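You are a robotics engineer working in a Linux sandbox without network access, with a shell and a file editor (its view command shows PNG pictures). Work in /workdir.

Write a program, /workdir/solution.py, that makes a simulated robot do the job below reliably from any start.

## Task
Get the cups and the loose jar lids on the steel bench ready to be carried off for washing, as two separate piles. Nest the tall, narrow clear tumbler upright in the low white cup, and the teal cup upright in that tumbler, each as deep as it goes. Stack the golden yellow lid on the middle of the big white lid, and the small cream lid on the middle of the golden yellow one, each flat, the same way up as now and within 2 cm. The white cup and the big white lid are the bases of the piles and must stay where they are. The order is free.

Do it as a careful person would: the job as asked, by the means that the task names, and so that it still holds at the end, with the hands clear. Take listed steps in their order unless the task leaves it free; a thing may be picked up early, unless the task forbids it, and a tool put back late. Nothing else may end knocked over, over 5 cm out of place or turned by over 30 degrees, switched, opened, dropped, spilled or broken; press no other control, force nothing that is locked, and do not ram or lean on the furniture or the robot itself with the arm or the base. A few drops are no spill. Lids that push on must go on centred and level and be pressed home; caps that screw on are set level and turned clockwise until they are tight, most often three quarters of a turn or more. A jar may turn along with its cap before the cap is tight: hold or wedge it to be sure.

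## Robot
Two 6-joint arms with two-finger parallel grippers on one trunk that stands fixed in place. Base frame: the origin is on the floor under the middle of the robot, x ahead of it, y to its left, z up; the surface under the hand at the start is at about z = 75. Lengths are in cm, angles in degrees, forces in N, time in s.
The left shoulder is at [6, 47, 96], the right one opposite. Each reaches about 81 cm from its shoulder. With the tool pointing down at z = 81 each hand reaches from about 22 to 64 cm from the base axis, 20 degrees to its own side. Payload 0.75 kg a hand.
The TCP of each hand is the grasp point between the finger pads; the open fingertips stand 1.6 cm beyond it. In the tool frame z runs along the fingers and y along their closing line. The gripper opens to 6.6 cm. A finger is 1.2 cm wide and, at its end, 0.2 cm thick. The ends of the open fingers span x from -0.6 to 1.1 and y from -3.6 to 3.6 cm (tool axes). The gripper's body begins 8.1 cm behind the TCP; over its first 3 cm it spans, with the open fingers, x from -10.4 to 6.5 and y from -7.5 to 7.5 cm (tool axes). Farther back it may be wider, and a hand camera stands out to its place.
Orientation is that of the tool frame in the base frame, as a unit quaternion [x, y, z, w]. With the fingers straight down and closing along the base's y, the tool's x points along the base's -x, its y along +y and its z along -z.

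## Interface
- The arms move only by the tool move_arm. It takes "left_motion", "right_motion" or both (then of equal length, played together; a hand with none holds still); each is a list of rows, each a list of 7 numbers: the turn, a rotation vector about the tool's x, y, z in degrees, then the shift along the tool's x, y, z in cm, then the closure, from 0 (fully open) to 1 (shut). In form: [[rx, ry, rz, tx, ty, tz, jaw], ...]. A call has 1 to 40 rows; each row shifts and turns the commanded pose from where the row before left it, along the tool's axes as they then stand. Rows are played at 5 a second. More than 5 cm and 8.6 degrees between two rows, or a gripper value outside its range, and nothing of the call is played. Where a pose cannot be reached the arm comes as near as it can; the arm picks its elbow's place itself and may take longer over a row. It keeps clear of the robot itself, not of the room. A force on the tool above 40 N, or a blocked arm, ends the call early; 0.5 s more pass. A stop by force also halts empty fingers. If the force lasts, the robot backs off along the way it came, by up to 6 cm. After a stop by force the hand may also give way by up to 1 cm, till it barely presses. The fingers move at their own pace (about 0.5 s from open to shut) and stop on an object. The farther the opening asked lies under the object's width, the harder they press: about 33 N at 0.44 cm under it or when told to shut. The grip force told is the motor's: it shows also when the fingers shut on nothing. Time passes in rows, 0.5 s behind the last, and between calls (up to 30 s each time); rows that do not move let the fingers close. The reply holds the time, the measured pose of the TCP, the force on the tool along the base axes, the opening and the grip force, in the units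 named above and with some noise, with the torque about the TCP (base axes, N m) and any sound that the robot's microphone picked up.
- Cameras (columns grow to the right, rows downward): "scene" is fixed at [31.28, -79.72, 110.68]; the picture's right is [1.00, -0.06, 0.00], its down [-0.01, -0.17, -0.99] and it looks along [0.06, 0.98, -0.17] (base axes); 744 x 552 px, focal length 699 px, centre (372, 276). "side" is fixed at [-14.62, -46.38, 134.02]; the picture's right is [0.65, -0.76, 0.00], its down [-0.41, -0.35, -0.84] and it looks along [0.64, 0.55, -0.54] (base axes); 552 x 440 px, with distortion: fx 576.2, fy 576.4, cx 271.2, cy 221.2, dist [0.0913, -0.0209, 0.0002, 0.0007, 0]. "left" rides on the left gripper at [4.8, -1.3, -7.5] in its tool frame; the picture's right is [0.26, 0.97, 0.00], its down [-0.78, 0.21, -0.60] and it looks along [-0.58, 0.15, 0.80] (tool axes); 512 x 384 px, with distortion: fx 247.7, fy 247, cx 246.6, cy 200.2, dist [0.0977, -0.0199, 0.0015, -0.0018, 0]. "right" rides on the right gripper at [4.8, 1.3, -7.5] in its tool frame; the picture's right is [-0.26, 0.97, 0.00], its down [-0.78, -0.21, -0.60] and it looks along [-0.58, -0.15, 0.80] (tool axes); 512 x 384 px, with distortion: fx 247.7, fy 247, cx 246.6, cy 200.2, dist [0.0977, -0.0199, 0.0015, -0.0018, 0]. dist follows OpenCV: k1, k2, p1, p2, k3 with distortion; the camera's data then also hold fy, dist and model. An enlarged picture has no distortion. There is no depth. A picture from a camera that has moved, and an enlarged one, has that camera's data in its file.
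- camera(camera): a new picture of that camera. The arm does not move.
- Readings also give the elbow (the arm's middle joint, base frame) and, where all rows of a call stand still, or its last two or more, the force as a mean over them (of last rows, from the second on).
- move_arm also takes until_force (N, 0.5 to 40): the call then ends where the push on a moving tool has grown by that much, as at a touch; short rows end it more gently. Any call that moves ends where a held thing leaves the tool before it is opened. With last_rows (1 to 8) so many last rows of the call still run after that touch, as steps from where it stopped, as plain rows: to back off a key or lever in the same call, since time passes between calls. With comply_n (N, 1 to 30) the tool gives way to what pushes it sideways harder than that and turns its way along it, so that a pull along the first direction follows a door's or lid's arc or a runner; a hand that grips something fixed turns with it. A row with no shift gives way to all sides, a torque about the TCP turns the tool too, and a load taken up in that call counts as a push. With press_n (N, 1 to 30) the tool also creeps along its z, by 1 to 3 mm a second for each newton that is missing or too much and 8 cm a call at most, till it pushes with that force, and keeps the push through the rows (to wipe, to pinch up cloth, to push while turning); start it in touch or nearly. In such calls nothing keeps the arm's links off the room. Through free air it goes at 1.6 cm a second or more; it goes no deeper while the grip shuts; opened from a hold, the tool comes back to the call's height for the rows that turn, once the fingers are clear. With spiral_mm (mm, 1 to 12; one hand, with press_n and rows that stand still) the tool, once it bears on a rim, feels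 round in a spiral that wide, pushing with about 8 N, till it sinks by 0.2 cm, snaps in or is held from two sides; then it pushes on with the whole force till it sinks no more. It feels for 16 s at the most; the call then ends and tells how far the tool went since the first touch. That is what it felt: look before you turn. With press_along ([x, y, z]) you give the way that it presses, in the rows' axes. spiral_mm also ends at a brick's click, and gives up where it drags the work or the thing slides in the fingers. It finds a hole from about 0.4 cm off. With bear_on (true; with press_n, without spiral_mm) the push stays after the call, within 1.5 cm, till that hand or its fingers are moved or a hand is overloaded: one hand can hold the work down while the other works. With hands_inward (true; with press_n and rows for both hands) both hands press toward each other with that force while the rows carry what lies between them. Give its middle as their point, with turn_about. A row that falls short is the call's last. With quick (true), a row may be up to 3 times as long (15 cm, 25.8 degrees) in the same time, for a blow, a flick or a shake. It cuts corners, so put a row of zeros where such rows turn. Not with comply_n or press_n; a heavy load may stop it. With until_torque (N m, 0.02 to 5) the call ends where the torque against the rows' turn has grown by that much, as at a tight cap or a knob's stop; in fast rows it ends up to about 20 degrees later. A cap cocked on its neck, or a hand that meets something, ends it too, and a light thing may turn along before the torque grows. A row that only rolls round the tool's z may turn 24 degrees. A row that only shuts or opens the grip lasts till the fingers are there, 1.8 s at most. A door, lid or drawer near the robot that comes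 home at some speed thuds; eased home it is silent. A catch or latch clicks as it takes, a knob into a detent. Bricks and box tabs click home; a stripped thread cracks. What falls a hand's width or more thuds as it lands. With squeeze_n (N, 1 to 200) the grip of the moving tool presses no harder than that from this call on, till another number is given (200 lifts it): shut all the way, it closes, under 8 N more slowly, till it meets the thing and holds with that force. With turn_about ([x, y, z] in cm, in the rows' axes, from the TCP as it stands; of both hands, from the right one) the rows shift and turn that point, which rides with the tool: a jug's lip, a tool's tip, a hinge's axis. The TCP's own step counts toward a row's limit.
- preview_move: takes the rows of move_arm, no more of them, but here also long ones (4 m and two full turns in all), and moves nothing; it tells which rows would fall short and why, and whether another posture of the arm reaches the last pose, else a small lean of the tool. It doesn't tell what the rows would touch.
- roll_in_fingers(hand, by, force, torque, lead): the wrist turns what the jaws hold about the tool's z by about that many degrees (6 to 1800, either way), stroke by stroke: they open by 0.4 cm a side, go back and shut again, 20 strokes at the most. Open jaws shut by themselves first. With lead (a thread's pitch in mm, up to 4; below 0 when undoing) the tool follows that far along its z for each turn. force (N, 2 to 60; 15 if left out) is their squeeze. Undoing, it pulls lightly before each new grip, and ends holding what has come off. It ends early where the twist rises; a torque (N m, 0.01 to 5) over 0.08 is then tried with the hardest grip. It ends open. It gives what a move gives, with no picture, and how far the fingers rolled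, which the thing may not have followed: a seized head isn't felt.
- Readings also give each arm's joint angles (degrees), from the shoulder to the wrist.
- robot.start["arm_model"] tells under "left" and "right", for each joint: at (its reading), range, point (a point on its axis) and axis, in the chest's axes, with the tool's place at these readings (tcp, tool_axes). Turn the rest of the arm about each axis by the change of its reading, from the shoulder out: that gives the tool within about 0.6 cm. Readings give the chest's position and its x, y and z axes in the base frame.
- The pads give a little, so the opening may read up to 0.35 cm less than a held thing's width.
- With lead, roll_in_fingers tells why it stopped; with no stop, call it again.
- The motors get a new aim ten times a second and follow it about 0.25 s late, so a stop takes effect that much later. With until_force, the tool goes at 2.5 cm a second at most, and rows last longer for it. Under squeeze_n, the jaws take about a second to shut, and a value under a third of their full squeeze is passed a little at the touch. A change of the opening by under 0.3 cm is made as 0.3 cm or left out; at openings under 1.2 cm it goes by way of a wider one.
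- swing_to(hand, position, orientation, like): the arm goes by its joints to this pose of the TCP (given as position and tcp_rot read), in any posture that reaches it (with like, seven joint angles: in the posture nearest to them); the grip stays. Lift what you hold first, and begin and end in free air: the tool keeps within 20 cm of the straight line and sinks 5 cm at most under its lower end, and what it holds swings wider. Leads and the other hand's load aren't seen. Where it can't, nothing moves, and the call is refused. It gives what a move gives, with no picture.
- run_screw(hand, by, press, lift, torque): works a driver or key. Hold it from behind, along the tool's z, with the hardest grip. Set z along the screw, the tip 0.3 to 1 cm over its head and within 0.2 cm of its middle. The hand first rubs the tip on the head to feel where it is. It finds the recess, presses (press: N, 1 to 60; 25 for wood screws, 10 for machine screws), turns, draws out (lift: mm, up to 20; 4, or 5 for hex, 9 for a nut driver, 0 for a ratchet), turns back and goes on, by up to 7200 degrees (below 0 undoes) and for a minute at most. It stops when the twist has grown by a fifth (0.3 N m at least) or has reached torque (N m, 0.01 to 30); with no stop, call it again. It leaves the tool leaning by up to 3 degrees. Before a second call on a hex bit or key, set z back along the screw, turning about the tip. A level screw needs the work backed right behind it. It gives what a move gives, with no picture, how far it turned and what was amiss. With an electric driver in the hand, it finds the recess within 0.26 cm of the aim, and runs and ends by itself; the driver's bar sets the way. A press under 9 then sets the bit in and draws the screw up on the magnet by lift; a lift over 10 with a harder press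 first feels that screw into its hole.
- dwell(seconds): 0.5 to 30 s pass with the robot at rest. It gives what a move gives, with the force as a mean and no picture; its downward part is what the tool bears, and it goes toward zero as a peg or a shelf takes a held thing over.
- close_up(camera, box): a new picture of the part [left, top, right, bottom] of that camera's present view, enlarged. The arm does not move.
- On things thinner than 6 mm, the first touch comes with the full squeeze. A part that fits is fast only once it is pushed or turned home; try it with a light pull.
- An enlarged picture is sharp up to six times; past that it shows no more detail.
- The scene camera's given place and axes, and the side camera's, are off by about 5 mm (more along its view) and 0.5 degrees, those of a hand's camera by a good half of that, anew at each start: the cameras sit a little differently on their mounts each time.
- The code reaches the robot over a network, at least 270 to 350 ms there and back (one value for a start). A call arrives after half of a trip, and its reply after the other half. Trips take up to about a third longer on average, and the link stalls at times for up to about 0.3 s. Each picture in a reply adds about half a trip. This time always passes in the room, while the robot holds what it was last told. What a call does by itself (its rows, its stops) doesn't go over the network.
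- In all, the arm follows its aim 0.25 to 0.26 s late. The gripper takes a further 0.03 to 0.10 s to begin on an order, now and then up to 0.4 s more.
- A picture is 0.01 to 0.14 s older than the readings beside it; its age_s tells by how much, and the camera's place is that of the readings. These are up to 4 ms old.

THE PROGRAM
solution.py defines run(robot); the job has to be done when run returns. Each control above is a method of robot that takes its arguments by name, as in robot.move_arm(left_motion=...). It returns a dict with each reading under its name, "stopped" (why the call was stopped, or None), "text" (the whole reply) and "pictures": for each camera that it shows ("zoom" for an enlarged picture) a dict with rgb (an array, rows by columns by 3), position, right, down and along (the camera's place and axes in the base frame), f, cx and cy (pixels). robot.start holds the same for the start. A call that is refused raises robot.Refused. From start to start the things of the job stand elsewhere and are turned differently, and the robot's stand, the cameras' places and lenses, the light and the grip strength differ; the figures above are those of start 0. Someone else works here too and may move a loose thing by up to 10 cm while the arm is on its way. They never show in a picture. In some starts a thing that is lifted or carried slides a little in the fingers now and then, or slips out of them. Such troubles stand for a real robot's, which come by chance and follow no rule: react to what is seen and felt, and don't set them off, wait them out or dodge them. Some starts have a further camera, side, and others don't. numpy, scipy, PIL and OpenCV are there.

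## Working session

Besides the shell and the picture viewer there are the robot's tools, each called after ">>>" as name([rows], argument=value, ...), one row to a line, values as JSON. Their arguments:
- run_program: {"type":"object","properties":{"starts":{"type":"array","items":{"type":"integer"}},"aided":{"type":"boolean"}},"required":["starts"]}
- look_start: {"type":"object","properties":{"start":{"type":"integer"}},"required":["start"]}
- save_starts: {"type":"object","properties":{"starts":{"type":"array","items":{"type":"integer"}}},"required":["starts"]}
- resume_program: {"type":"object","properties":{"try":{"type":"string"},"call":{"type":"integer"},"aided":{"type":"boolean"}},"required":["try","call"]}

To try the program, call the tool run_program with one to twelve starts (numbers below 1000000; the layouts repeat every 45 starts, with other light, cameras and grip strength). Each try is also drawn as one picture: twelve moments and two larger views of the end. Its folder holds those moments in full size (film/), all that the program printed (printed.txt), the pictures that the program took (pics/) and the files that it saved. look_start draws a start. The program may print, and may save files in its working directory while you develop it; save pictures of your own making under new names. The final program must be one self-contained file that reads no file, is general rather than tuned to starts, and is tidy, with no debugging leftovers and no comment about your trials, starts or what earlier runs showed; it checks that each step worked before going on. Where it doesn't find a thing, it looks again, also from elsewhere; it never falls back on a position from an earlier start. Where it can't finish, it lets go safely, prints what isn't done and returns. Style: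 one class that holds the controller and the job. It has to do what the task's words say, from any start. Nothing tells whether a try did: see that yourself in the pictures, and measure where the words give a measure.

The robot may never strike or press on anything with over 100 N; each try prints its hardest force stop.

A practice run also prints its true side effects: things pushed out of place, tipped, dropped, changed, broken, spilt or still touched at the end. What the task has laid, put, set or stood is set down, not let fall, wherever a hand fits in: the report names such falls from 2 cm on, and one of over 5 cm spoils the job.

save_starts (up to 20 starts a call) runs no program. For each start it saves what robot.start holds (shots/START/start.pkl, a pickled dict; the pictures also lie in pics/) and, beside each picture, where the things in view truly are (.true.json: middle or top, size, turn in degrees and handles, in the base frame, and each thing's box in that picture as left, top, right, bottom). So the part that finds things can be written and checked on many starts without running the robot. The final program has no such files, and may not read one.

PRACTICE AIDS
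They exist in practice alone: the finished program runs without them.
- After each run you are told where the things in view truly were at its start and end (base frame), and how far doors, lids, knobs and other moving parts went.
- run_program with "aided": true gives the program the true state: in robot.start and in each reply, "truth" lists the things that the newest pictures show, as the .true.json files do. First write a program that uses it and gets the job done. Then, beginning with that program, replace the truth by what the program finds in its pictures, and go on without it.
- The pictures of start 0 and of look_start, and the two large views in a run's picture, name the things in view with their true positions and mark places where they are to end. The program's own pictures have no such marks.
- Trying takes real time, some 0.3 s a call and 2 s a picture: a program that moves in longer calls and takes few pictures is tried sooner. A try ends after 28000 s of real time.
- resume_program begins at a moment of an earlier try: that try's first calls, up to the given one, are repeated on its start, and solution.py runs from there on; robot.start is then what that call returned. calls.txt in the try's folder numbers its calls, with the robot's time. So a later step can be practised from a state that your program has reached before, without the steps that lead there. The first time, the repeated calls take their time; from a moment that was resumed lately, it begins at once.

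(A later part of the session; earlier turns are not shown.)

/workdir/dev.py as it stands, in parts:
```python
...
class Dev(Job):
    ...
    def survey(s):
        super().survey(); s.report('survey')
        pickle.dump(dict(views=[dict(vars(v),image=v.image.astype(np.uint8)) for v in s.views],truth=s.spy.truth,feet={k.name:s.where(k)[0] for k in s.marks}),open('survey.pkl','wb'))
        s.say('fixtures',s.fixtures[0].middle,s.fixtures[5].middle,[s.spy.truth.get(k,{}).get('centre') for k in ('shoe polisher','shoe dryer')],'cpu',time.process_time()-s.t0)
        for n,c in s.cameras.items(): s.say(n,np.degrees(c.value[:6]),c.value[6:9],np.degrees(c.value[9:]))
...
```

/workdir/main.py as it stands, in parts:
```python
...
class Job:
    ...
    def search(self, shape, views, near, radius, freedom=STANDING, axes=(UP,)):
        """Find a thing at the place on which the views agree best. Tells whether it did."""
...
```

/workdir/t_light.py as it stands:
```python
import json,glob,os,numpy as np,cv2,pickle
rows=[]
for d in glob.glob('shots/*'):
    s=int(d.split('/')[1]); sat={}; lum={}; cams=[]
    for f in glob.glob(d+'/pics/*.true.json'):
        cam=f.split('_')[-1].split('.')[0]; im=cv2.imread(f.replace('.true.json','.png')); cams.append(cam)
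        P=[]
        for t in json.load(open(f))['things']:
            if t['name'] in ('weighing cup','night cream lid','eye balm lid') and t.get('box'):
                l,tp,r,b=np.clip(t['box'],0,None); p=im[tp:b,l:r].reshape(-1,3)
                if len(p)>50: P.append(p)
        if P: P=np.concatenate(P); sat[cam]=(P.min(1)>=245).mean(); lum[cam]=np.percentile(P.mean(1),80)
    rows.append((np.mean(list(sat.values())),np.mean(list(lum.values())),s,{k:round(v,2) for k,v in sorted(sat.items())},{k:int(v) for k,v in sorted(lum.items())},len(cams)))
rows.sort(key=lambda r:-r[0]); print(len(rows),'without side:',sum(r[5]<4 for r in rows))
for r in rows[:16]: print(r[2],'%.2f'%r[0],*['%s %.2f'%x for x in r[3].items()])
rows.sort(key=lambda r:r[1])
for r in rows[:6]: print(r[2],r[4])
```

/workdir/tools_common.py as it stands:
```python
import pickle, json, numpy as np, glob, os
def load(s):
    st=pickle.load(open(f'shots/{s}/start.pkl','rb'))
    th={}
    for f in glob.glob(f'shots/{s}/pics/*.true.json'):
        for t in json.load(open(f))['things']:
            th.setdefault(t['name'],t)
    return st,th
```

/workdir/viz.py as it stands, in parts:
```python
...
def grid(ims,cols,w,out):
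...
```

```bash
cd /workdir && sed -n 401,800p src/p4_job.py
```

```text
        except (RuntimeError, self.robot.Refused):
            arm.command = resting_command(arm)
            raise
        miss = forward(arm, arm.read)[0] - forward(arm, q)[0]
        self.say("  drive", arm.hand, len(rows), miss, arm.trim, self.reply[arm.hand + "_contact_force"], arm.width)
        if norm(miss) > 3:
            raise RuntimeError(f"the {arm.hand} hand did not get where it was sent")
        if free:
            arm.trim = arm.trim - 0.3 * miss

    def glide(self, arm, poses, step, free=True):
        """Move the tool along straight lines through poses, `step` cm in a fifth of a second."""
        stops = [self.pose(arm), *poses]
        legs = [inverse(arm, *line(a, b, step, 2 * step + 1)) for a, b in zip(stops, stops[1:])]
        self.drive(arm, np.concatenate(legs), free)

    def settle(self, arm, pose, step):
        """Glide to a pose and correct until the readings put the tool there."""
        for _ in range(4):
            self.glide(arm, [pose], step)
            if norm(self.pose(arm)[0] - pose[0]) < 0.2:
                break

    def lift(self, arm, height):
        place, axes = self.pose(arm)
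        self.glide(arm, [(place + height * UP, axes)], 0.6)

    def route(self, arm, pose):
        return free_route(self.space(arm), self.joints(arm), inverse(arm, *pose))

    def travel(self, arm, pose):
        """Bring an empty hand to a pose, round whatever is in the way."""
        if norm(self.pose(arm)[0] - pose[0]) < 0.5 and np.allclose(self.pose(arm)[1], pose[1], atol=0.02):
            return
        path, room = self.route(arm, pose)
        self.say(" travel", arm.hand, pose[0], room)
        if room < min(0.0, clearance(self.space(arm), self.joints(arm), OPENING)):
            raise RuntimeError(f"the {arm.hand} hand has no free way")
        self.drive(arm, path)

    def post(self, arm, beside, target):
        """A pose, well to the arm's own side of a place, from which its hand watches a target."""
        place = np.array([28, arm.side * np.clip(arm.side * beside[1] + 30, 14, 34), 107])
        return lookout(self.cameras[arm.hand], place, target)

    def set_fingers(self, arm, closure):
        arm.closure = closure
        self.note(self.robot.move_arm(**{arm.hand + "_motion": [[0.0] * 6 + [closure]] * 2}))
        self.say(" grip", arm.hand, closure, arm.width, self.reply[arm.hand + "_finger_force"], self.reply[arm.hand + "_contact_force"])

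    def loosen(self, arm):
        self.set_fingers(arm, max(0.0, 1 - (arm.width + 1.7) / OPENING))

    def withdraw(self, arm):
        """Take the loosened fingers straight up, then open them and stand back."""
        (place, axes), space = self.pose(arm), self.space(arm, *self.marks)
        ends = np.array([look_place(place, axes), place + 8 * UP, place + 3 * UP])
        room = np.minimum(clearance(space, inverse(arm, ends, axes), OPENING), 1.5)
        self.lift(arm, 3)
        arm.closure = 0.0
        self.glide(arm, [(ends[room.argmax()], axes)], 1.5)

    # ---- taking and putting

    def watch_post(self, arm, shape):
        """Where the other hand stands by and watches while an arm brings a thing to its base."""
        foot, goal = self.foot(shape), self.goal(shape)
        return self.post(self.other(arm), (foot + goal) / 2, (foot + 4 * goal) / 5 + 0.8 * shape.height * UP)

    def work_space(self, arm, shape, *left_out):
        return self.space(arm, shape, *left_out, other_joints=inverse(self.other(arm), *self.watch_post(arm, shape)))

    def carry_plan(self, arm, shape, start, grip):
        base = BASE_OF[shape]
        space = self.work_space(arm, shape, *self.pile(base))
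        return carry_path(space, shape, start, grip, self.goal(shape), solid_of(base, *self.where(base)))

    def choose_grasp(self, shape):
        """The grasp, by either arm, that leaves most room for taking a thing and for putting it."""
        (foot, axis), best = self.where(shape), None
        for arm in self.arms.values():
            space = self.work_space(arm, shape, *self.pile(shape))
            for grasp in grasp_poses(space, shape, foot, axis, self.rise(shape)):
                if best and (grasp.room - grasp.cost <= best.worth or grasp.room < 0):
                    break
                grip = grasp.axes.T @ (foot - grasp.place), grasp.axes.T @ axis
                carry = self.carry_plan(arm, shape, grasp.lifted, grip)
                grasp.room = min(grasp.room, carry.room)
                grasp.worth = grasp.room - grasp.cost - carry.cost
                if not best or grasp.worth > best.worth:
                    best = grasp
        return best

    def free_spots(self, shape, margin):
        """Places on the bench that far from everything else, the nearest to a thing first."""
        spots = WORK_AREA + np.array(combinations(np.arange(-15, 16, 3.0), np.arange(-21, 16, 3.0), 0)).T
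        spots = spots[distance_to(self.solids(shape), spots + UP) > margin]
        return spots[np.argsort(norm(spots - self.foot(shape)))]

    def choose_turn(self, shape):
        """A way to lay a lying cup so that it can be pinched; None if there is none."""
        lying, spots, best, most_room = self.where(shape), self.free_spots(shape, 5), None, 0.3
        spaces = [self.work_space(arm, shape) for arm in self.arms.values()]
        ways = [(space, grasps) for space in spaces if len((grasps := waist_grasps(space, *lying))[0])]
        for spot, yaw, (space, grasps) in product(spots, (90, -90, 120, -120, 60, -60, 150, -150, 30, -30, 0), ways):
            grasp = turning_grasp(space, shape, *lying, grasps, spot, yaw)
            if grasp.room > most_room:
                pinches = [grasp_poses(space, shape, *grasp.laid, self.rise(shape))[0] for space in spaces]
                room = min(grasp.room, max(pinch.room for pinch in pinches))
                if room > most_room:
                    best, most_room = grasp, room
            if most_room > 1.2:
                break
        return best

    def neighbour(self, shape):
        """The nearest thing that may hinder the hand at another and is free to be set aside, or None."""
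        gaps = {s: norm(self.foot(s) - self.foot(shape)) for s in BASE_OF
                if s in self.marks and s != shape and self.pile(s) == [s]}
        return min((s for s in gaps if gaps[s] < ELBOW_ROOM), key=gaps.get, default=None)

    def rise(self, shape):
        """How far a thing has to be lifted to be clear of what it stands on or in, and to be turned upright."""
        foot, axis = self.where(shape)
        return max(0.0, self.ground(shape) + HOVER[shape] + 0.3 - foot[2], (shape.height - 1.5) * (1 - axis[2]))

    def require_grip(self, arm, shape):
        if not grips(arm, shape):
            raise RuntimeError(f"the {shape.name} is not in the fingers")

    def grip(self, arm, shape):
        self.set_fingers(arm, 1.0)
        self.require_grip(arm, shape)
        self.mark(shape, *self.where(shape), HELD, arm)

    def ease_off(self, arm, shape):
        """Lift a nested cup a little and see that its base, which may cling for a while, stays behind."""
        base = BASE_OF[shape]
        (place, axes), foot, rest = self.pose(arm), self.foot(shape), self.foot(base)
        self.settle(arm, (place + 1.2 * UP, axes), 0.4)
        for _ in range(8):
            self.note(self.robot.dwell(seconds=3))
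            self.mark(base, rest + 0.5 * UP, UP, LAID)
            seen = self.look(shape, base)[base]
            self.say(" ease", seen, self.foot(base) - rest)
            if seen and self.foot(base)[2] < rest[2] + SEATED:
                return
        self.mark(base, rest, UP, LAID)
        self.release(arm, shape, foot, LAID)
        raise RuntimeError(f"the {base.name} clings to the {shape.name}")

    def lift_clear(self, arm, shape):
        if self.nested(shape):
            self.ease_off(arm, shape)
        self.lift(arm, self.rise(shape))

    def approach(self, shape, grasp):
        """Bring the open fingers to a grasp, correcting it by a look from farther and one from nearer."""
        (foot, axis), arm, axes = self.where(shape), grasp.arm, grasp.axes
        self.say("TAKE", shape.name, arm.hand, grasp.room, bearing(-axes[:, 0]), angle_between(axes[:, 2], -UP), axes.T @ (foot - grasp.place))
        self.travel(self.other(arm), self.watch_post(arm, shape))
        self.travel(arm, (look_place(grasp.place, axes), axes))
        for stand_off, step in ((grasp.stand_off, 1.5), (0, 0.75)):
            self.check(shape)
            shift = self.foot(shape) - foot + (grasp.place - foot) @ axis * (self.where(shape)[1] - axis)
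            if norm(shift) > 1.0:
                raise RuntimeError(f"the {shape.name} has been moved")
            self.settle(arm, (grasp.place + shift + stand_off, axes), step)

    def turn_round(self, shape, grasp):
        """Lay a lying cup another way."""
        self.approach(shape, grasp)
        self.set_fingers(grasp.arm, 1.0)
        if grasp.arm.width < shape.r_foot:
            raise RuntimeError(f"the {shape.name} is not in the fingers")
        self.glide(grasp.arm, grasp.path, 1.0, free=False)
        self.loosen(grasp.arm)
        self.mark(shape, *grasp.laid, FALLEN)
        self.withdraw(grasp.arm)
        self.find(shape, grasp.laid[0])

    def take(self, shape):
        """Take a thing; where there is no room for that, turn it round or take up a neighbour first."""
        grasp = self.choose_grasp(shape)
        if grasp.room < 0.7 and lies(self.where(shape)[1]) and (turning := self.choose_turn(shape)):
            self.setbacks[shape] += 1
            self.say("TURN", turning.laid)
            self.turn_round(shape, turning)
        elif grasp.room >= 0:
            self.pick_up(shape, grasp)
        elif (neighbour := self.neighbour(shape)) and (grasp := self.choose_grasp(neighbour)).room >= 0:
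            self.setbacks[shape] += 1
            self.say("NEIGHBOUR", neighbour.name)
            self.pick_up(neighbour, grasp)
        else:
            raise RuntimeError(f"there is no room to take the {shape.name}")

    def pick_up(self, shape, grasp):
        """Grip a thing, lift it clear and turn it upright."""
        arm, axis = grasp.arm, self.where(shape)[1]
        self.approach(shape, grasp)
        self.grip(arm, shape)
        self.lift_clear(arm, shape)
        if angle_between(axis, UP) > 8:
            self.glide(arm, [(self.pose(arm)[0], grasp.lifted[1])], 1.5)
        self.require_grip(arm, shape)
        self.check(shape)

    def upright(self, arm, shape, foot, yaw=0.0):
        """The tool pose that holds a thing upright with its foot at a place."""
        axes = about(2, np.radians(yaw)) @ turn_between(self.where(shape)[1], UP) @ self.pose(arm)[1]
        return foot - axes @ self.marks[shape].value[:3], axes

    def release(self, arm, shape, foot, freedom):
        """Lower a held thing to a foot place and let it go."""
        self.glide(arm, [self.upright(arm, shape, foot)], 0.6, free=False)
        self.require_grip(arm, shape)
        self.loosen(arm)
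        self.mark(shape, foot, UP, freedom)

    def hover(self, shape):
        """Where a thing's foot is lined up before it is lowered."""
        base = BASE_OF[shape]
        return np.r_[self.goal(shape)[:2], self.foot(base)[2] + base.height + 0.8]

    def line_up(self, arm, shape):
        """Correct a held thing's place until the pictures show it centred over its base."""
        for _ in range(4):
            self.require_grip(arm, shape)
            self.check(shape, BASE_OF[shape])
            off = self.foot(shape) - self.hover(shape)
            self.say(" off", off)
            self.settle(arm, self.upright(arm, shape, self.hover(shape)), 0.5)
            if norm(off[:2]) < 0.4:
                return
        raise RuntimeError(f"the {shape.name} does not line up with its base")

    def put(self, shape):
        """Carry a held thing to its base, line it up and set it down."""
        arm, grip = self.marks[shape].arm, self.marks[shape].value
        carry = self.carry_plan(arm, shape, self.pose(arm), (grip[:3], unit(grip[3:])))
        self.say("PUT", shape.name, carry.room, carry.cost)
        if carry.room < 0:
            self.set_aside(shape)
            raise RuntimeError(f"there is no room to put the {shape.name} with this grasp")
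        self.glide(arm, carry.poses, 1.5)
        for tries_left in reversed(range(5)):
            self.line_up(arm, shape)
            self.release(arm, shape, self.goal(shape) + LET_GO[shape] * UP, LAID)
            if not (shape == TEAL_CUP and self.caught(shape) and tries_left):
                break
            self.draw_out(arm, shape)
        self.withdraw(arm)
        self.check(shape)
        if not self.placed(shape):
            raise RuntimeError(f"the {shape.name} does not sit as it should")

    def caught(self, shape):
        """Look whether a cup that was just let go has caught high in its base."""
        self.mark(shape, self.goal(shape) + LET_GO[shape] / 2 * UP, UP, LAID)
        seen = self.look(shape)[shape]
        self.say(" seat", self.over_seat(shape))
        return seen and self.placed(shape) and self.over_seat(shape) > SEATED

    def draw_out(self, arm, shape):
        """Draw a caught cup out of its base and turn it, so that the two meet differently."""
        self.grip(arm, shape)
        self.lift_clear(arm, shape)
        space = self.space(arm, *self.under(shape), shape)
        turned = [self.upright(arm, shape, self.foot(shape), yaw) for yaw in (18, -18)]
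        self.glide(arm, [max(turned, key=lambda pose: clearance(space, inverse(arm, *pose), OPENING))], 1.5)

    def set_aside(self, shape):
        """Stand a held thing on the nearest free spot of the bench that is well away from the next thing."""
        arm, grip, space = self.marks[shape].arm, self.marks[shape].value, self.space(self.marks[shape].arm, shape)
        spots, wanted = self.free_spots(shape, shape.r_top + 3), self.next_thing()
        if wanted not in (shape, None):
            spots = spots[np.argsort(norm(spots - self.foot(wanted)) < ELBOW_ROOM, kind="stable")]
        spots = spots[:20]
        plans = [carry_path(space, shape, self.pose(arm), (grip[:3], unit(grip[3:])), spot, Solid(spot, np.zeros(3), 2))
                 for spot in spots]
        best = np.argmax([min(plan.room, 2) - 0.02 * rank for rank, plan in enumerate(plans)])
        self.say("ASIDE", shape.name, spots[best], plans[best].room)
        self.glide(arm, plans[best].poses, 1.5)
        self.look(shape)
        self.release(arm, shape, spots[best], STANDING)
        self.withdraw(arm)
        self.check(shape)

    # ---- the whole

    def back_off(self):
        """Lift what is properly held, let go of anything else and take the fingers away."""
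        if (shape := self.held()) and not grips(self.marks[shape].arm, shape):
            self.forget(shape)
        for arm in self.arms.values():
            if (shape := self.held()) and self.marks[shape].arm is arm:
                self.lift_clear(arm, shape)
            elif arm.closure or self.pose(arm)[0][2] < 100:
                if arm.closure:
                    self.loosen(arm)
                self.withdraw(arm)
                self.swing(arm, *resting_command(arm))

    def recover(self):
        """After a setback: back off, and find anew whatever is no longer where it was."""
        last_seen = {shape: self.foot(shape) for shape in self.marks}
        self.back_off()
        self.find_missing(last_seen)
        there = self.look()
        piles = {shape: self.pile(shape) for shape in (WHITE_CUP, WHITE_LID, *BASE_OF) if shape in self.marks}
        gone = [shape for shape, pile in piles.items() if shape != self.held() and there.get(pile[-1]) is False
                and (shape == pile[-1] or there.get(pile[0]) is False)]
        last_seen = {shape: self.foot(shape) for shape in gone}
        for shape in gone:
            self.forget(shape)
        for shape in gone:
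            self.find(shape, last_seen[shape])

    def next_thing(self):
        """The first thing that is not in place yet and can be put there."""
        ready = (s for s, base in BASE_OF.items() if self.fixtures and s in self.marks and self.placed(base))
        return next((shape for shape in ready if not self.placed(shape) and self.setbacks[shape] < TRIES), None)

    def step(self):
        """Do the next thing that is to be done. Tells whether a last look has shown that there is none."""
        shape, held = self.next_thing(), self.held()
        if held and held == shape:
            self.put(held)
        elif held:
            self.set_aside(held)
        elif shape:
            self.take(self.pile(shape)[-1])
        else:
            middle = np.mean([self.foot(s) for s in self.marks] or [WORK_AREA], 0)
            for arm in self.arms.values():
                self.travel(arm, self.post(arm, middle, middle))
            self.find_missing({})
            self.check(*[s for s in self.marks if self.pile(s)[-1] == s])
        return not (shape or held or self.next_thing())

    def give_up(self):
        """Put down right where it is whatever is still held, and take the hands away."""
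        if shape := self.held():
            arm, spot = self.marks[shape].arm, np.r_[self.foot(shape)[:2], self.ground(shape)]
            with suppress(*self.troubles):
                self.release(arm, shape, spot, FALLEN)
            self.forget(shape)
        with suppress(*self.troubles):
            self.back_off()

    def run(self):
        upset = False
        while self.setbacks[None] < 3:
            try:
                if not self.fixtures:
                    self.survey()
                elif upset:
                    self.recover()
                upset = False
                if self.step():
                    break
            except self.troubles as trouble:
                print(f"Setback: {trouble}.")
                self.say("SETBACK", trouble, "" if isinstance(trouble, RuntimeError) else __import__("traceback").format_exc())
                self.setbacks[self.next_thing()] += 1
                upset = True
        else:
            self.give_up()
        for shape, base in BASE_OF.items():
            if not self.placed(shape):
                print(f"Not done: the {shape.name} is not seen in its place with the {base.name}.")
            elif self.over_seat(shape) > SEATED:
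                print(f"Not done: the {shape.name} sits {self.over_seat(shape):.1f} cm too high.")


def run(robot):
    Job(robot).run()
```

```bash
cd /workdir && sed -i "s/if t\['name'\] in ('weighing cup','night cream lid','eye balm lid'):/if t['name'] in ('weighing cup','night cream lid','eye balm lid') and t.get('box'):/" t_light.py && python3 t_light.py; cat dev.py; cat t_find.py; cat ed.py build.py old/stub.py ev.sh
```

```text
151 without side: 0
271 0.49 left 0.67 right 0.37 scene 0.47 side 0.44
229 0.46 left 0.68 right 0.62 scene 0.54 side 0.00
251 0.44 left 0.74 right 0.55 scene 0.21 side 0.26
386 0.39 left 0.48 right 0.45 scene 0.29 side 0.33
383 0.37 left 0.35 right 0.33 scene 0.44 side 0.35
246 0.34 left 0.73 scene 0.30 side 0.01
4 0.33 left 0.61 right 0.15 scene 0.34 side 0.22
324 0.32 left 0.66 right 0.00 scene 0.34 side 0.26
370 0.31 left 0.47 right 0.51 scene 0.19 side 0.08
232 0.30 left 0.55 scene 0.00 side 0.35
195 0.28 left 0.59 right 0.00 scene 0.55 side 0.00
291 0.27 left 0.00 scene 0.29 side 0.52
18 0.27 left 0.39 right 0.09 scene 0.00 side 0.58
379 0.26 left 0.48 scene 0.30 side 0.00
360 0.25 left 0.00 right 0.47 scene 0.47 side 0.07
375 0.25 left 0.30 right 0.13 scene 0.31 side 0.26
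298 {'left': 152, 'scene': 138, 'side': 104}
387 {'left': 149, 'right': 141, 'scene': 127, 'side': 138}
343 {'left': 144, 'right': 148, 'scene': 157, 'side': 132}
254 {'left': 162, 'right': 158, 'scene': 138, 'side': 176}
344 {'left': 147, 'right': 153, 'scene': 185, 'side': 157}
335 {'left': 155, 'right': 181, 'scene': 143, 'side': 174}
"""Development wrapper: logs against the truth, saves overlays."""
import sys, time, pickle, traceback, os
sys.path.insert(0,'/workdir')
import main as M, viz
from main import *
cv2.setNumThreads(1)
np.set_printoptions(precision=2,suppress=True,linewidth=200)
SH={v:k for k,v in viz.NAME.items()}
class Spy:
    def __init__(s,robot): s._r=robot; s.start=robot.start; s.Refused=robot.Refused; s.truth={t['name']:t for t in robot.start.get('truth') or []}; s.n=0; s.t=0; s.tape=[]
    def __getattr__(s,k):
        f=getattr(s._r,k)
        def g(**kw):
            r=f(**kw); s.n+=1; s.t=r.get('t',s.t)
            for t in r.get('truth') or []: s.truth[t['name']]=t
            odd=[l for l in r.get('text','').split('\n') if any(w in l for w in ('sound','short','heard','thud'))]
            if odd: s.job.say('TEXT',odd)
            return r
        return g
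import re
from dev_cfg import CFG
class Dev(Job):
    def next_thing(s):
        if s.cfg.get('cups'): s.setbacks[GOLD_LID]=99
        if s.cfg.get('lids'): s.setbacks[TUMBLER]=99
        return super().next_thing()
    def put(s,shape):
        d=s.cfg.get('drop')
        if d and d[0] in shape.name:
            s.cfg['drop']=None; _,share,tilt,dz=d[:4]
            arm,grip=s.marks[shape].arm,s.marks[shape].value
            carry=s.carry_plan(arm,shape,s.pose(arm),(grip[:3],unit(grip[3:])))
            stops=[s.pose(arm),*carry.poses]
            q=np.concatenate([inverse(arm,*line(a,b,1.5,4)) for a,b in zip(stops,stops[1:])])
            q=q[:max(1,int(share*len(q)))]; s.drive(arm,q)
            if tilt or dz:
                p,A=s.pose(arm); s.glide(arm,[(p+dz*UP,A@about(d[4] if len(d)>4 else 1,np.radians(tilt)))],1.5)
            s.say('DROP',shape.name,*s.where(shape))
            s.set_fingers(arm,0.0); s.set_fingers(arm,1.0)
            raise RuntimeError('dev drop')
        d=s.cfg.get('lay')
        if d and d[0] in shape.name:
            s.cfg['lay']=None; _,x,y,h=d
            arm,grip=s.marks[shape].arm,s.marks[shape].value
            way=np.array([np.cos(np.radians(h)),np.sin(np.radians(h)),0]); T=turn(np.radians(48)*np.cross(UP,way))
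            spots=s.free_spots(shape,5.5); spots=spots[distance_to(s.solids(shape),spots+8*way+UP)>4.5]
            spots=spots[np.argsort(norm(spots-s.foot(WHITE_LID)-[x,y,0]))][:8]; best=None; sp=s.space(arm,shape)
            for i,spot in enumerate(spots):
                for yaw in range(-90,91,15):
                    A=s.upright(arm,shape,spot,yaw)[1]; f=spot+2.6*UP
                    P=[(np.r_[spot[:2],87.5]-A@grip[:3],A),(f+3*UP-A@grip[:3],A),(f-T@A@grip[:3],T@A)]
                    r=min(3,*[clearance(sp,inverse(arm,*p),OPENING) for p in P])-0.15*i-0.003*abs(yaw)
                    if best is None or r>best[0]: best=r,P,spot
            s.say('DROP lay',best[0],best[2],h)
            if best[0]>0:
                s.glide(arm,[s.upright(arm,shape,np.r_[s.foot(shape)[:2],87.5])]+best[1],1.5); s.set_fingers(arm,0.3)
                p,A=s.pose(arm); s.glide(arm,[(p+5*T@UP,A),(p+5*T@UP+7*UP,A)],1.0); s.set_fingers(arm,1.0); s.robot.dwell(seconds=3)
                raise RuntimeError('dev drop')
        super().put(shape)
    def __init__(s,robot):
        m=re.search(r'start(\d+)',os.getcwd()); s.cfg=dict(CFG.get(int(m[1]),{})) if m else {}
        if s.cfg.get('noside'): robot.start['pictures'].pop('side',None)
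        s.log=open('log.txt','w'); s.spy=Spy(robot); s.spy.job=s; s.k=0; s.t0=time.process_time(); super().__init__(s.spy); s.say('CFG',os.getcwd(),s.cfg,list(s.cameras))
    def say(s,*w):
        print(f'{s.spy.n:3d} {s.spy.t:5.0f}',*[f'{x:.2f}' if isinstance(x,float) else x for x in w],file=s.log,flush=True)
    def report(s,tag,shapes=None):
        o=[]
        for sh in shapes or s.marks:
            t=s.spy.truth.get(SH[sh]); f,a=s.where(sh); c=f+sh.height/2*a
            if t: o.append(f"{sh.name[:7]} err{c-t['centre']} tilt {angle_between(a,UP):.1f}/{t['tilt']} z{t['foot_top_z'][0]} yaw {t['yaw']}"+(f" rel36 {(t['yaw']-bearing(-s.pose(s.marks[sh].arm)[1][:,0])+18)%36-18:.0f} w{s.marks[sh].arm.width} grip{s.marks[sh].value[:3]}" if s.marks[sh].arm else ''))
            else: o.append(f"{sh.name[:7]} {f} tilt {angle_between(a,UP):.1f}")
        s.say(' ==',tag,' | '.join(o))
        ims=[]
        for v in s.views:
            s.aim(v); im=viz.bgr(v)
            for sh in s.marks: viz.draw(im,v,sh,*s.where(sh),(0,0,255) if any(f.shot is v.shot for f in s.marks[sh].fits) else (255,0,0))
            ims.append((im,f'{s.spy.n} {tag} {v.shot.camera}'))
        viz.grid(ims,4,480,f'look{s.k:02d}.jpg'); s.k+=1
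    def survey(s):
        super().survey(); s.report('survey')
        pickle.dump(dict(views=[dict(vars(v),image=v.image.astype(np.uint8)) for v in s.views],truth=s.spy.truth,feet={k.name:s.where(k)[0] for k in s.marks}),open('survey.pkl','wb'))
        s.say('fixtures',s.fixtures[0].middle,s.fixtures[5].middle,[s.spy.truth.get(k,{}).get('centre') for k in ('shoe polisher','shoe dryer')],'cpu',time.process_time()-s.t0)
        for n,c in s.cameras.items(): s.say(n,np.degrees(c.value[:6]),c.value[6:9],np.degrees(c.value[9:]))
    def look(s,*focus,**kw):
        r=super().look(*focus,**kw); s.report('look',focus); s.say('  there',{k.name:v for k,v in r.items() if not v}); return r
    def find(s,shape,near):
        super().find(shape,near); s.say('FIND',shape.name,s.foot(shape) if shape in s.marks else None,s.spy.truth.get(SH[shape]))
def run(robot):
    j=Dev(robot)
    try: j.run()
    except Exception: j.say(traceback.format_exc()); print(traceback.format_exc()[-600:])
    pickle.dump(j.stats,open('stats.pkl','wb'))
    j.say('cpu',time.process_time()-j.t0)
    for n,c in j.cameras.items(): j.say(n,np.degrees(c.value[:6]),c.value[6:9],np.degrees(c.value[9:]))
from t_plan2 import *
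import json,cv2,main
from PIL import Image
j=job(152); put(j,GOLD_LID); put(j,CREAM_LID)
E={'scene':([0]*6,[0.73,0.86,-0.08],[-0.72,-0.28,0.36]),'right':([1.75,0.04,0.3,-5.41,-0.59,-0.25],[-0.21,0.06,0.2],[-0.25,0.08,0.02]),
'left':([-0.41,-0.11,-0.1,0.17,-1.42,1.66],[0.28,-0.17,0.05],[-0.04,-0.19,-0.03]),'side':([0]*6,[0.79,-0.53,0.28],[-0.03,-0.11,0.12])}
for n,(a,b,c) in E.items():
    j.cameras[n].value=np.r_[np.radians(a),b,np.radians(c)]; j.cameras[n].guess=j.cameras[n].value.copy(); j.cameras[n].doubt*=0.1
for s,m in j.marks.items(): m.value[:3]+=[0.2,-0.28,0]; m.guess=m.value.copy()
def pic(k,n):
    f=f'runs/019_start152/pics/{k}_{n}'; d=json.load(open(f+'.json')) if os.path.exists(f+'.json') else dict(j.robot.start['pictures'][n])
    d['rgb']=np.array(Image.open(f+'.png').convert('RGB')); return d
P=dict(scene=pic(131,'scene'),right=pic(132,'right'),left=pic(133,'left'),side=pic(134,'side'))
j.robot.camera=lambda camera:{'pictures':P}
j.slack=lambda c:0.5
j.say=lambda *w:print(*w)
j.picture('right'); j.picture('left')
t=time.process_time()
j.find(TUMBLER,np.array([40,-22,75.])); print(j.where(TUMBLER),time.process_time()-t)
if len(sys.argv)>1:
    views=[j.picture(n) for n in j.cameras]; j.forget(TUMBLER)
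    t=time.process_time();j.search(TUMBLER,views,WORK_AREA,WORK_SIZE,FALLEN);print(time.process_time()-t); j.forget(TUMBLER)
    t=time.process_time();j.search(TUMBLER,views,WORK_AREA,WORK_SIZE,FALLEN,lying_axes(TUMBLER));print(time.process_time()-t)
def sub(f,a,b):
    f={'0':'src/p0_head.py','1':'src/p1_vision.py','2':'src/p2_arm.py','2b':'src/p2b_adjust.py','3':'src/p3_plan.py','4':'src/p4_job.py'}.get(f,f)
    s=open('/workdir/'+f).read(); assert s.count(a)==1,(f,a,s.count(a)); open('/workdir/'+f,'w').write(s.replace(a,b))
import glob
open('main.py','w').write(''.join(open(f).read() for f in sorted(glob.glob('src/p*.py'))))
import os
os.environ['OMP_NUM_THREADS']=os.environ['OPENBLAS_NUM_THREADS']='1'
import sys; sys.path.insert(0,'/workdir')
from dev import run
#!/bin/bash
# events of runs
for d in "$@"; do echo "## $d"; grep -E "DROP|TURN|NEIGHBOUR|rides|SLIDE| ease|SETBACK|STOPPED|TEXT|FIND|NOT FOUND|ASIDE|shifted| seat|Traceback|Error" $d/log.txt | cut -c1-${W:-230}; done
```

```bash
cd /workdir && cat viz.py && python3 - <<'E'
import cv2,glob,viz
ims=[]
for s in (271,229,251,386,383,246):
    for f in sorted(glob.glob(f'shots/{s}/pics/*.png')):
        ims.append((cv2.imread(f),f'{s} {f.split("_")[-1]}'))
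viz.grid(ims,4,400,'view/bright.jpg')
E
```

```text
import cv2, numpy as np, main as M
NAME={'tooth glass':M.TUMBLER,'weighing cup':M.WHITE_CUP,'rinsing cup':M.TEAL_CUP,'day cream lid':M.GOLD_LID,'night cream lid':M.WHITE_LID,'eye balm lid':M.CREAM_LID}
def bgr(view): return np.clip(view.image[...,::-1],0,255).astype(np.uint8).copy()
def draw(im,view,shape,foot,axis,col=(0,0,255),k=1):
    m,v=M.outline(shape,np.array(foot,float),axis,view.eye,36)
    for u,l in zip(M.project(view,m),M.norm(v)):
        if l>1e-3 and np.abs(u).max()<1e4: cv2.circle(im,tuple(np.round(((u+.5)*k-.5)*16).astype(int)),14,col,-1,cv2.LINE_AA,4)
    return im
def grid(ims,cols,w,out):
    h=w*3//4; o=[]
    for im in ims:
        lab=''
        if isinstance(im,tuple): im,lab=im
        s=min(w/im.shape[1],h/im.shape[0])
        im=cv2.resize(im,None,fx=s,fy=s,interpolation=cv2.INTER_AREA if s<1 else cv2.INTER_CUBIC)[:h,:w]
        im=np.pad(im,((0,h-im.shape[0]),(0,w-im.shape[1]),(0,0))).copy()
        cv2.putText(im,lab,(4,14),0,0.45,(0,0,0),3); cv2.putText(im,lab,(4,14),0,0.45,(0,255,255),1); o.append(im)
    while len(o)%cols: o.append(np.zeros((h,w,3),np.uint8))
    cv2.imwrite(out,np.vstack([np.hstack(o[i:i+cols]) for i in range(0,len(o),cols)]))
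```

View /workdir/view/bright.jpg

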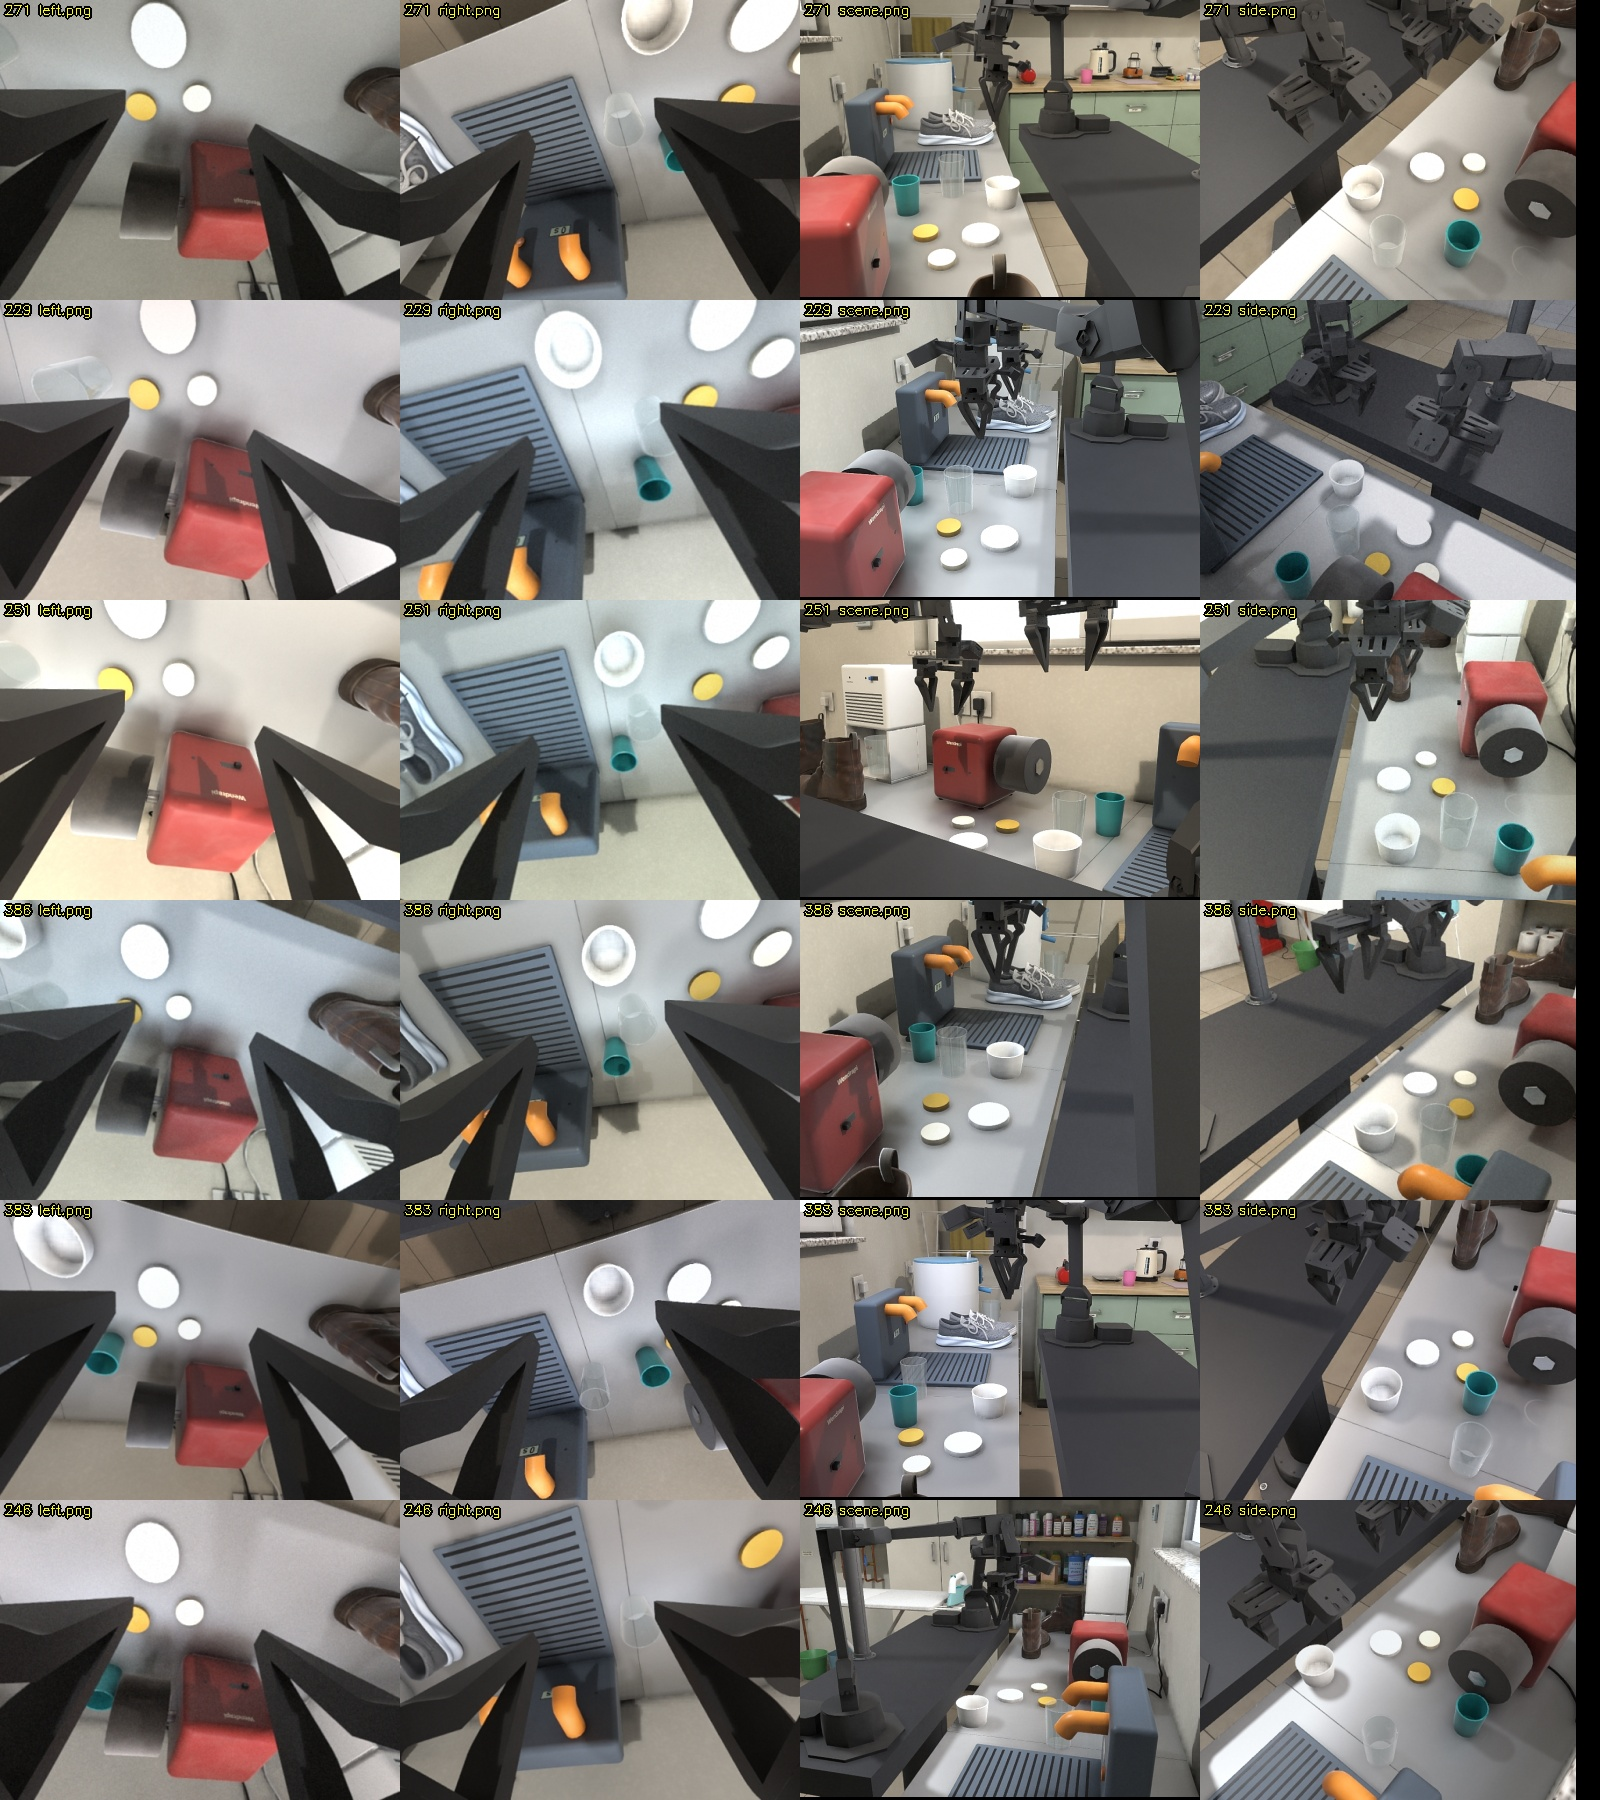

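```bash
cd /workdir && python3 - <<'E'
import cv2,glob,viz,pickle,numpy as np
d=pickle.load(open('runs/022_start195/survey.pkl','rb'))
ims=[(v['image'][...,::-1].copy(),f"{i} {v['shot'].camera}") for i,v in enumerate(d['views'])]
viz.grid(ims,4,400,'view/s195.jpg')
E
grep -n "hypothesis white cup" runs/022_start195/log.txt | head -30; ls runs | tail -50 | tr '\n' ' '; ls runs/*/survey.pkl | wc -l
```

```text
14: 19    32   hypothesis white cup [ 46.37 -33.39  75.  ] [0. 0. 1.] -0.17 1
15: 19    32   hypothesis white cup [ 45.32 -27.    75.  ] [0. 0. 1.] -0.28 2
16: 19    32   hypothesis white cup [ 47.58 -21.55  75.  ] [0. 0. 1.] -0.46 1
28: 31    80   hypothesis white cup [ 46.31 -33.05  75.  ] [0. 0. 1.] -0.38 1
29: 31    80   hypothesis white cup [ 45.09 -26.59  75.  ] [0. 0. 1.] -0.77 1
30: 34    80   hypothesis white cup [30.82 -6.68 75.8 ] [-0.02  0.01  1.  ] 0.13 1
31: 34    80   hypothesis white cup [ 48.55 -19.38  73.38] [0.02 0.03 1.  ] 0.06 1
40: 40   121   hypothesis white cup [ 48.86 -20.23  74.42] [ 0.   -0.01  1.  ] 0.10 2
41: 40   121   hypothesis white cup [30.82 -6.68 75.8 ] [-0.02  0.01  1.  ] 0.19 2
42: 40   121   hypothesis white cup [ 48.55 -19.38  73.38] [0.02 0.03 1.  ] 0.07 2
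43: 40   121   hypothesis white cup [30.73 -8.   75.49] [-0. -0.  1.] 0.19 2
52: 46   144   hypothesis white cup [ 48.86 -20.23  74.42] [ 0.   -0.01  1.  ] -0.07 2
53: 46   144   hypothesis white cup [ 48.55 -19.38  73.38] [0.02 0.03 1.  ] -0.13 2
54: 46   144   hypothesis white cup [30.98 -7.82 75.47] [-0. -0.  1.] 0.16 2
55: 46   144   hypothesis white cup [ 45.65 -18.11  73.17] [-0.04 -0.01  1.  ] -0.50 1
64: 52   184   hypothesis white cup [ 48.86 -20.23  74.42] [ 0.   -0.01  1.  ] -0.26 2
65: 52   184   hypothesis white cup [ 48.97 -22.77  74.53] [0.02 0.03 1.  ] -0.15 2
66: 52   184   hypothesis white cup [30.98 -7.82 75.47] [-0. -0.  1.] 0.19 3
67: 52   184   hypothesis white cup [ 45.65 -18.11  73.17] [-0.04 -0.01  1.  ] -0.79 1
68: 52   184   hypothesis white cup [ 49.84 -24.61  74.05] [-0.06 -0.06  1.  ] -0.12 2
118: 75   230   hypothesis white cup [62.69  4.15 74.54] [ 0.18 -0.03  0.98] 0.06 1
123: 78   249   hypothesis white cup [62.69  4.15 74.54] [ 0.18 -0.03  0.98] 0.06 1
128: 81   262   hypothesis white cup [62.69  4.15 74.54] [ 0.18 -0.03  0.98] 0.06 1
133: 84   282   hypothesis white cup [62.69  4.15 74.54] [ 0.18 -0.03  0.98] 0.06 1
156: 95   296   hypothesis white cup [46.82  2.23 75.5 ] [ 0.02 -0.12  0.99] -0.36 1
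157: 95   296   hypothesis white cup [59.18  4.14 75.12] [ 0.21 -0.03  0.98] 0.12 1
162: 98   313   hypothesis white cup [59.18  4.14 75.12] [ 0.21 -0.03  0.98] 0.12 1
167:101   324   hypothesis white cup [59.18  4.14 75.12] [ 0.21 -0.03  0.98] 0.12 1
172:104   345   hypothesis white cup [59.18  4.14 75.12] [ 0.21 -0.03  0.98] 0.12 1
173:104   345   hypothesis white cup [49.21  2.02 75.03] [ 0.06 -0.12  0.99] -0.51 1
012_start28 012_start45 012_start46 012_start47 012_start48 012_start53 012_start60 013_start20 014_start53 015_start20 015_start28 015_start48 015_start53 015_start65 015_start98 016_start28 017_start90 017_start91 017_start92 017_start93 017_start94 017_start95 017_start96 017_start97 018_start100 018_start101 018_start102 018_start103 018_start104 018_start91 018_start96 018_start99 019_start135 019_start137 019_start140 019_start143 019_start146 019_start149 019_start152 019_start155 020_start143 020_start152 022_start180 022_start183 022_start186 022_start189 022_start192 022_start195 022_start198 022_start201 70
```

View /workdir/view/s195.jpg

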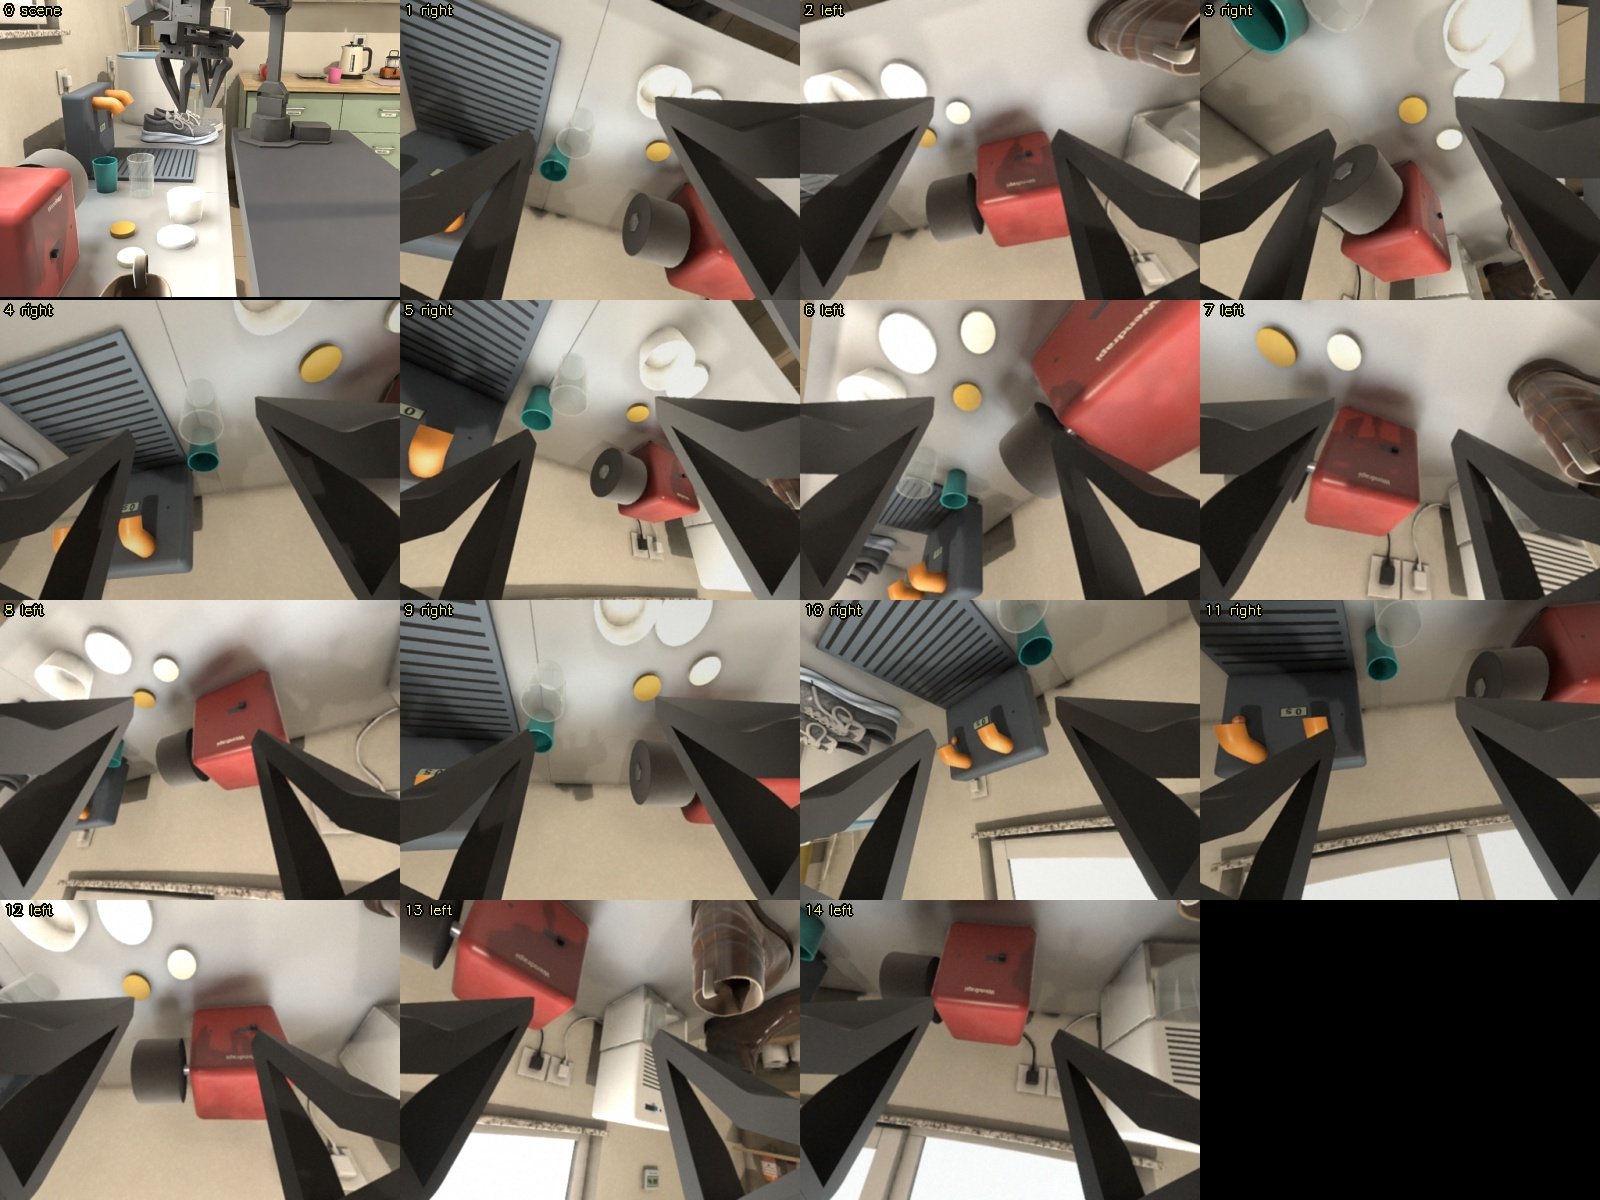

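```bash
cd /workdir && cat t_plan2.py | head -40; python3 - <<'E'
import glob,os,re,pickle
S={}
for f in sorted(glob.glob('runs/*/survey.pkl')):
    s=int(re.search(r'start(\d+)',f)[1]); S[s]=f
print([s for s in S if not os.path.exists(f'shots/{s}/start.pkl')]); print(len(S),sorted(S))
for s,f in S.items():
    d=pickle.load(open(f,'rb')); print(s,len(d['views']),end='; ')
E
```

```text
import os
os.environ['OMP_NUM_THREADS']=os.environ['OPENBLAS_NUM_THREADS']='1'
import sys,time,numpy as np,viz
from types import SimpleNamespace as NS
from main import *
from tools_common import load
np.set_printoptions(precision=1,suppress=True,linewidth=200)
def job(s):
    st,th=load(s); j=Job(NS(start=st,Refused=KeyError))
    for n,sh in viz.NAME.items(): j.mark(sh,np.r_[th[n]['centre'][:2],BENCH],UP,STANDING)
    w=j.foot(WHITE_LID)   # the room stands fixed to the white lid
    j.fixtures=appliances(np.r_[w[:2]+PO,BENCH+10.5],np.r_[w[:2]+NO,BENCH+19])
    return j
PO,NO=np.array([26.,17]),np.array([25,-44.5])
def put(j,sh): j.mark(sh,j.goal(sh),UP,LAID)
def room(j,sh):
    g=j.choose_grasp(sh); return g.room,g
[45, 46, 47, 48, 53, 60, 65, 98, 90, 91, 92, 93, 94, 95, 96, 97, 100, 101, 102, 103, 104, 99, 143, 180, 183, 186, 189, 192, 198, 201]
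61 [1, 2, 3, 4, 5, 6, 7, 8, 9, 10, 11, 12, 13, 14, 15, 16, 17, 18, 19, 20, 21, 22, 23, 24, 25, 26, 27, 28, 29, 45, 46, 47, 48, 53, 60, 65, 90, 91, 92, 93, 94, 95, 96, 97, 98, 99, 100, 101, 102, 103, 104, 143, 152, 180, 183, 186, 189, 192, 195, 198, 201]
1 10; 15 10; 2 10; 3 10; 7 10; 8 10; 4 10; 5 10; 6 10; 10 10; 11 10; 12 10; 13 10; 14 10; 16 10; 17 10; 9 10; 18 10; 19 10; 20 10; 21 10; 22 10; 23 10; 24 10; 25 10; 26 10; 27 10; 28 10; 29 10; 45 10; 46 10; 47 10; 48 10; 53 10; 60 10; 65 10; 98 10; 90 10; 91 10; 92 10; 93 10; 94 10; 95 10; 96 10; 97 9; 100 10; 101 10; 102 9; 103 9; 104 9; 99 10; 143 10; 152 10; 180 10; 183 10; 186 10; 189 10; 192 9; 195 15; 198 10; 201 10; 
```

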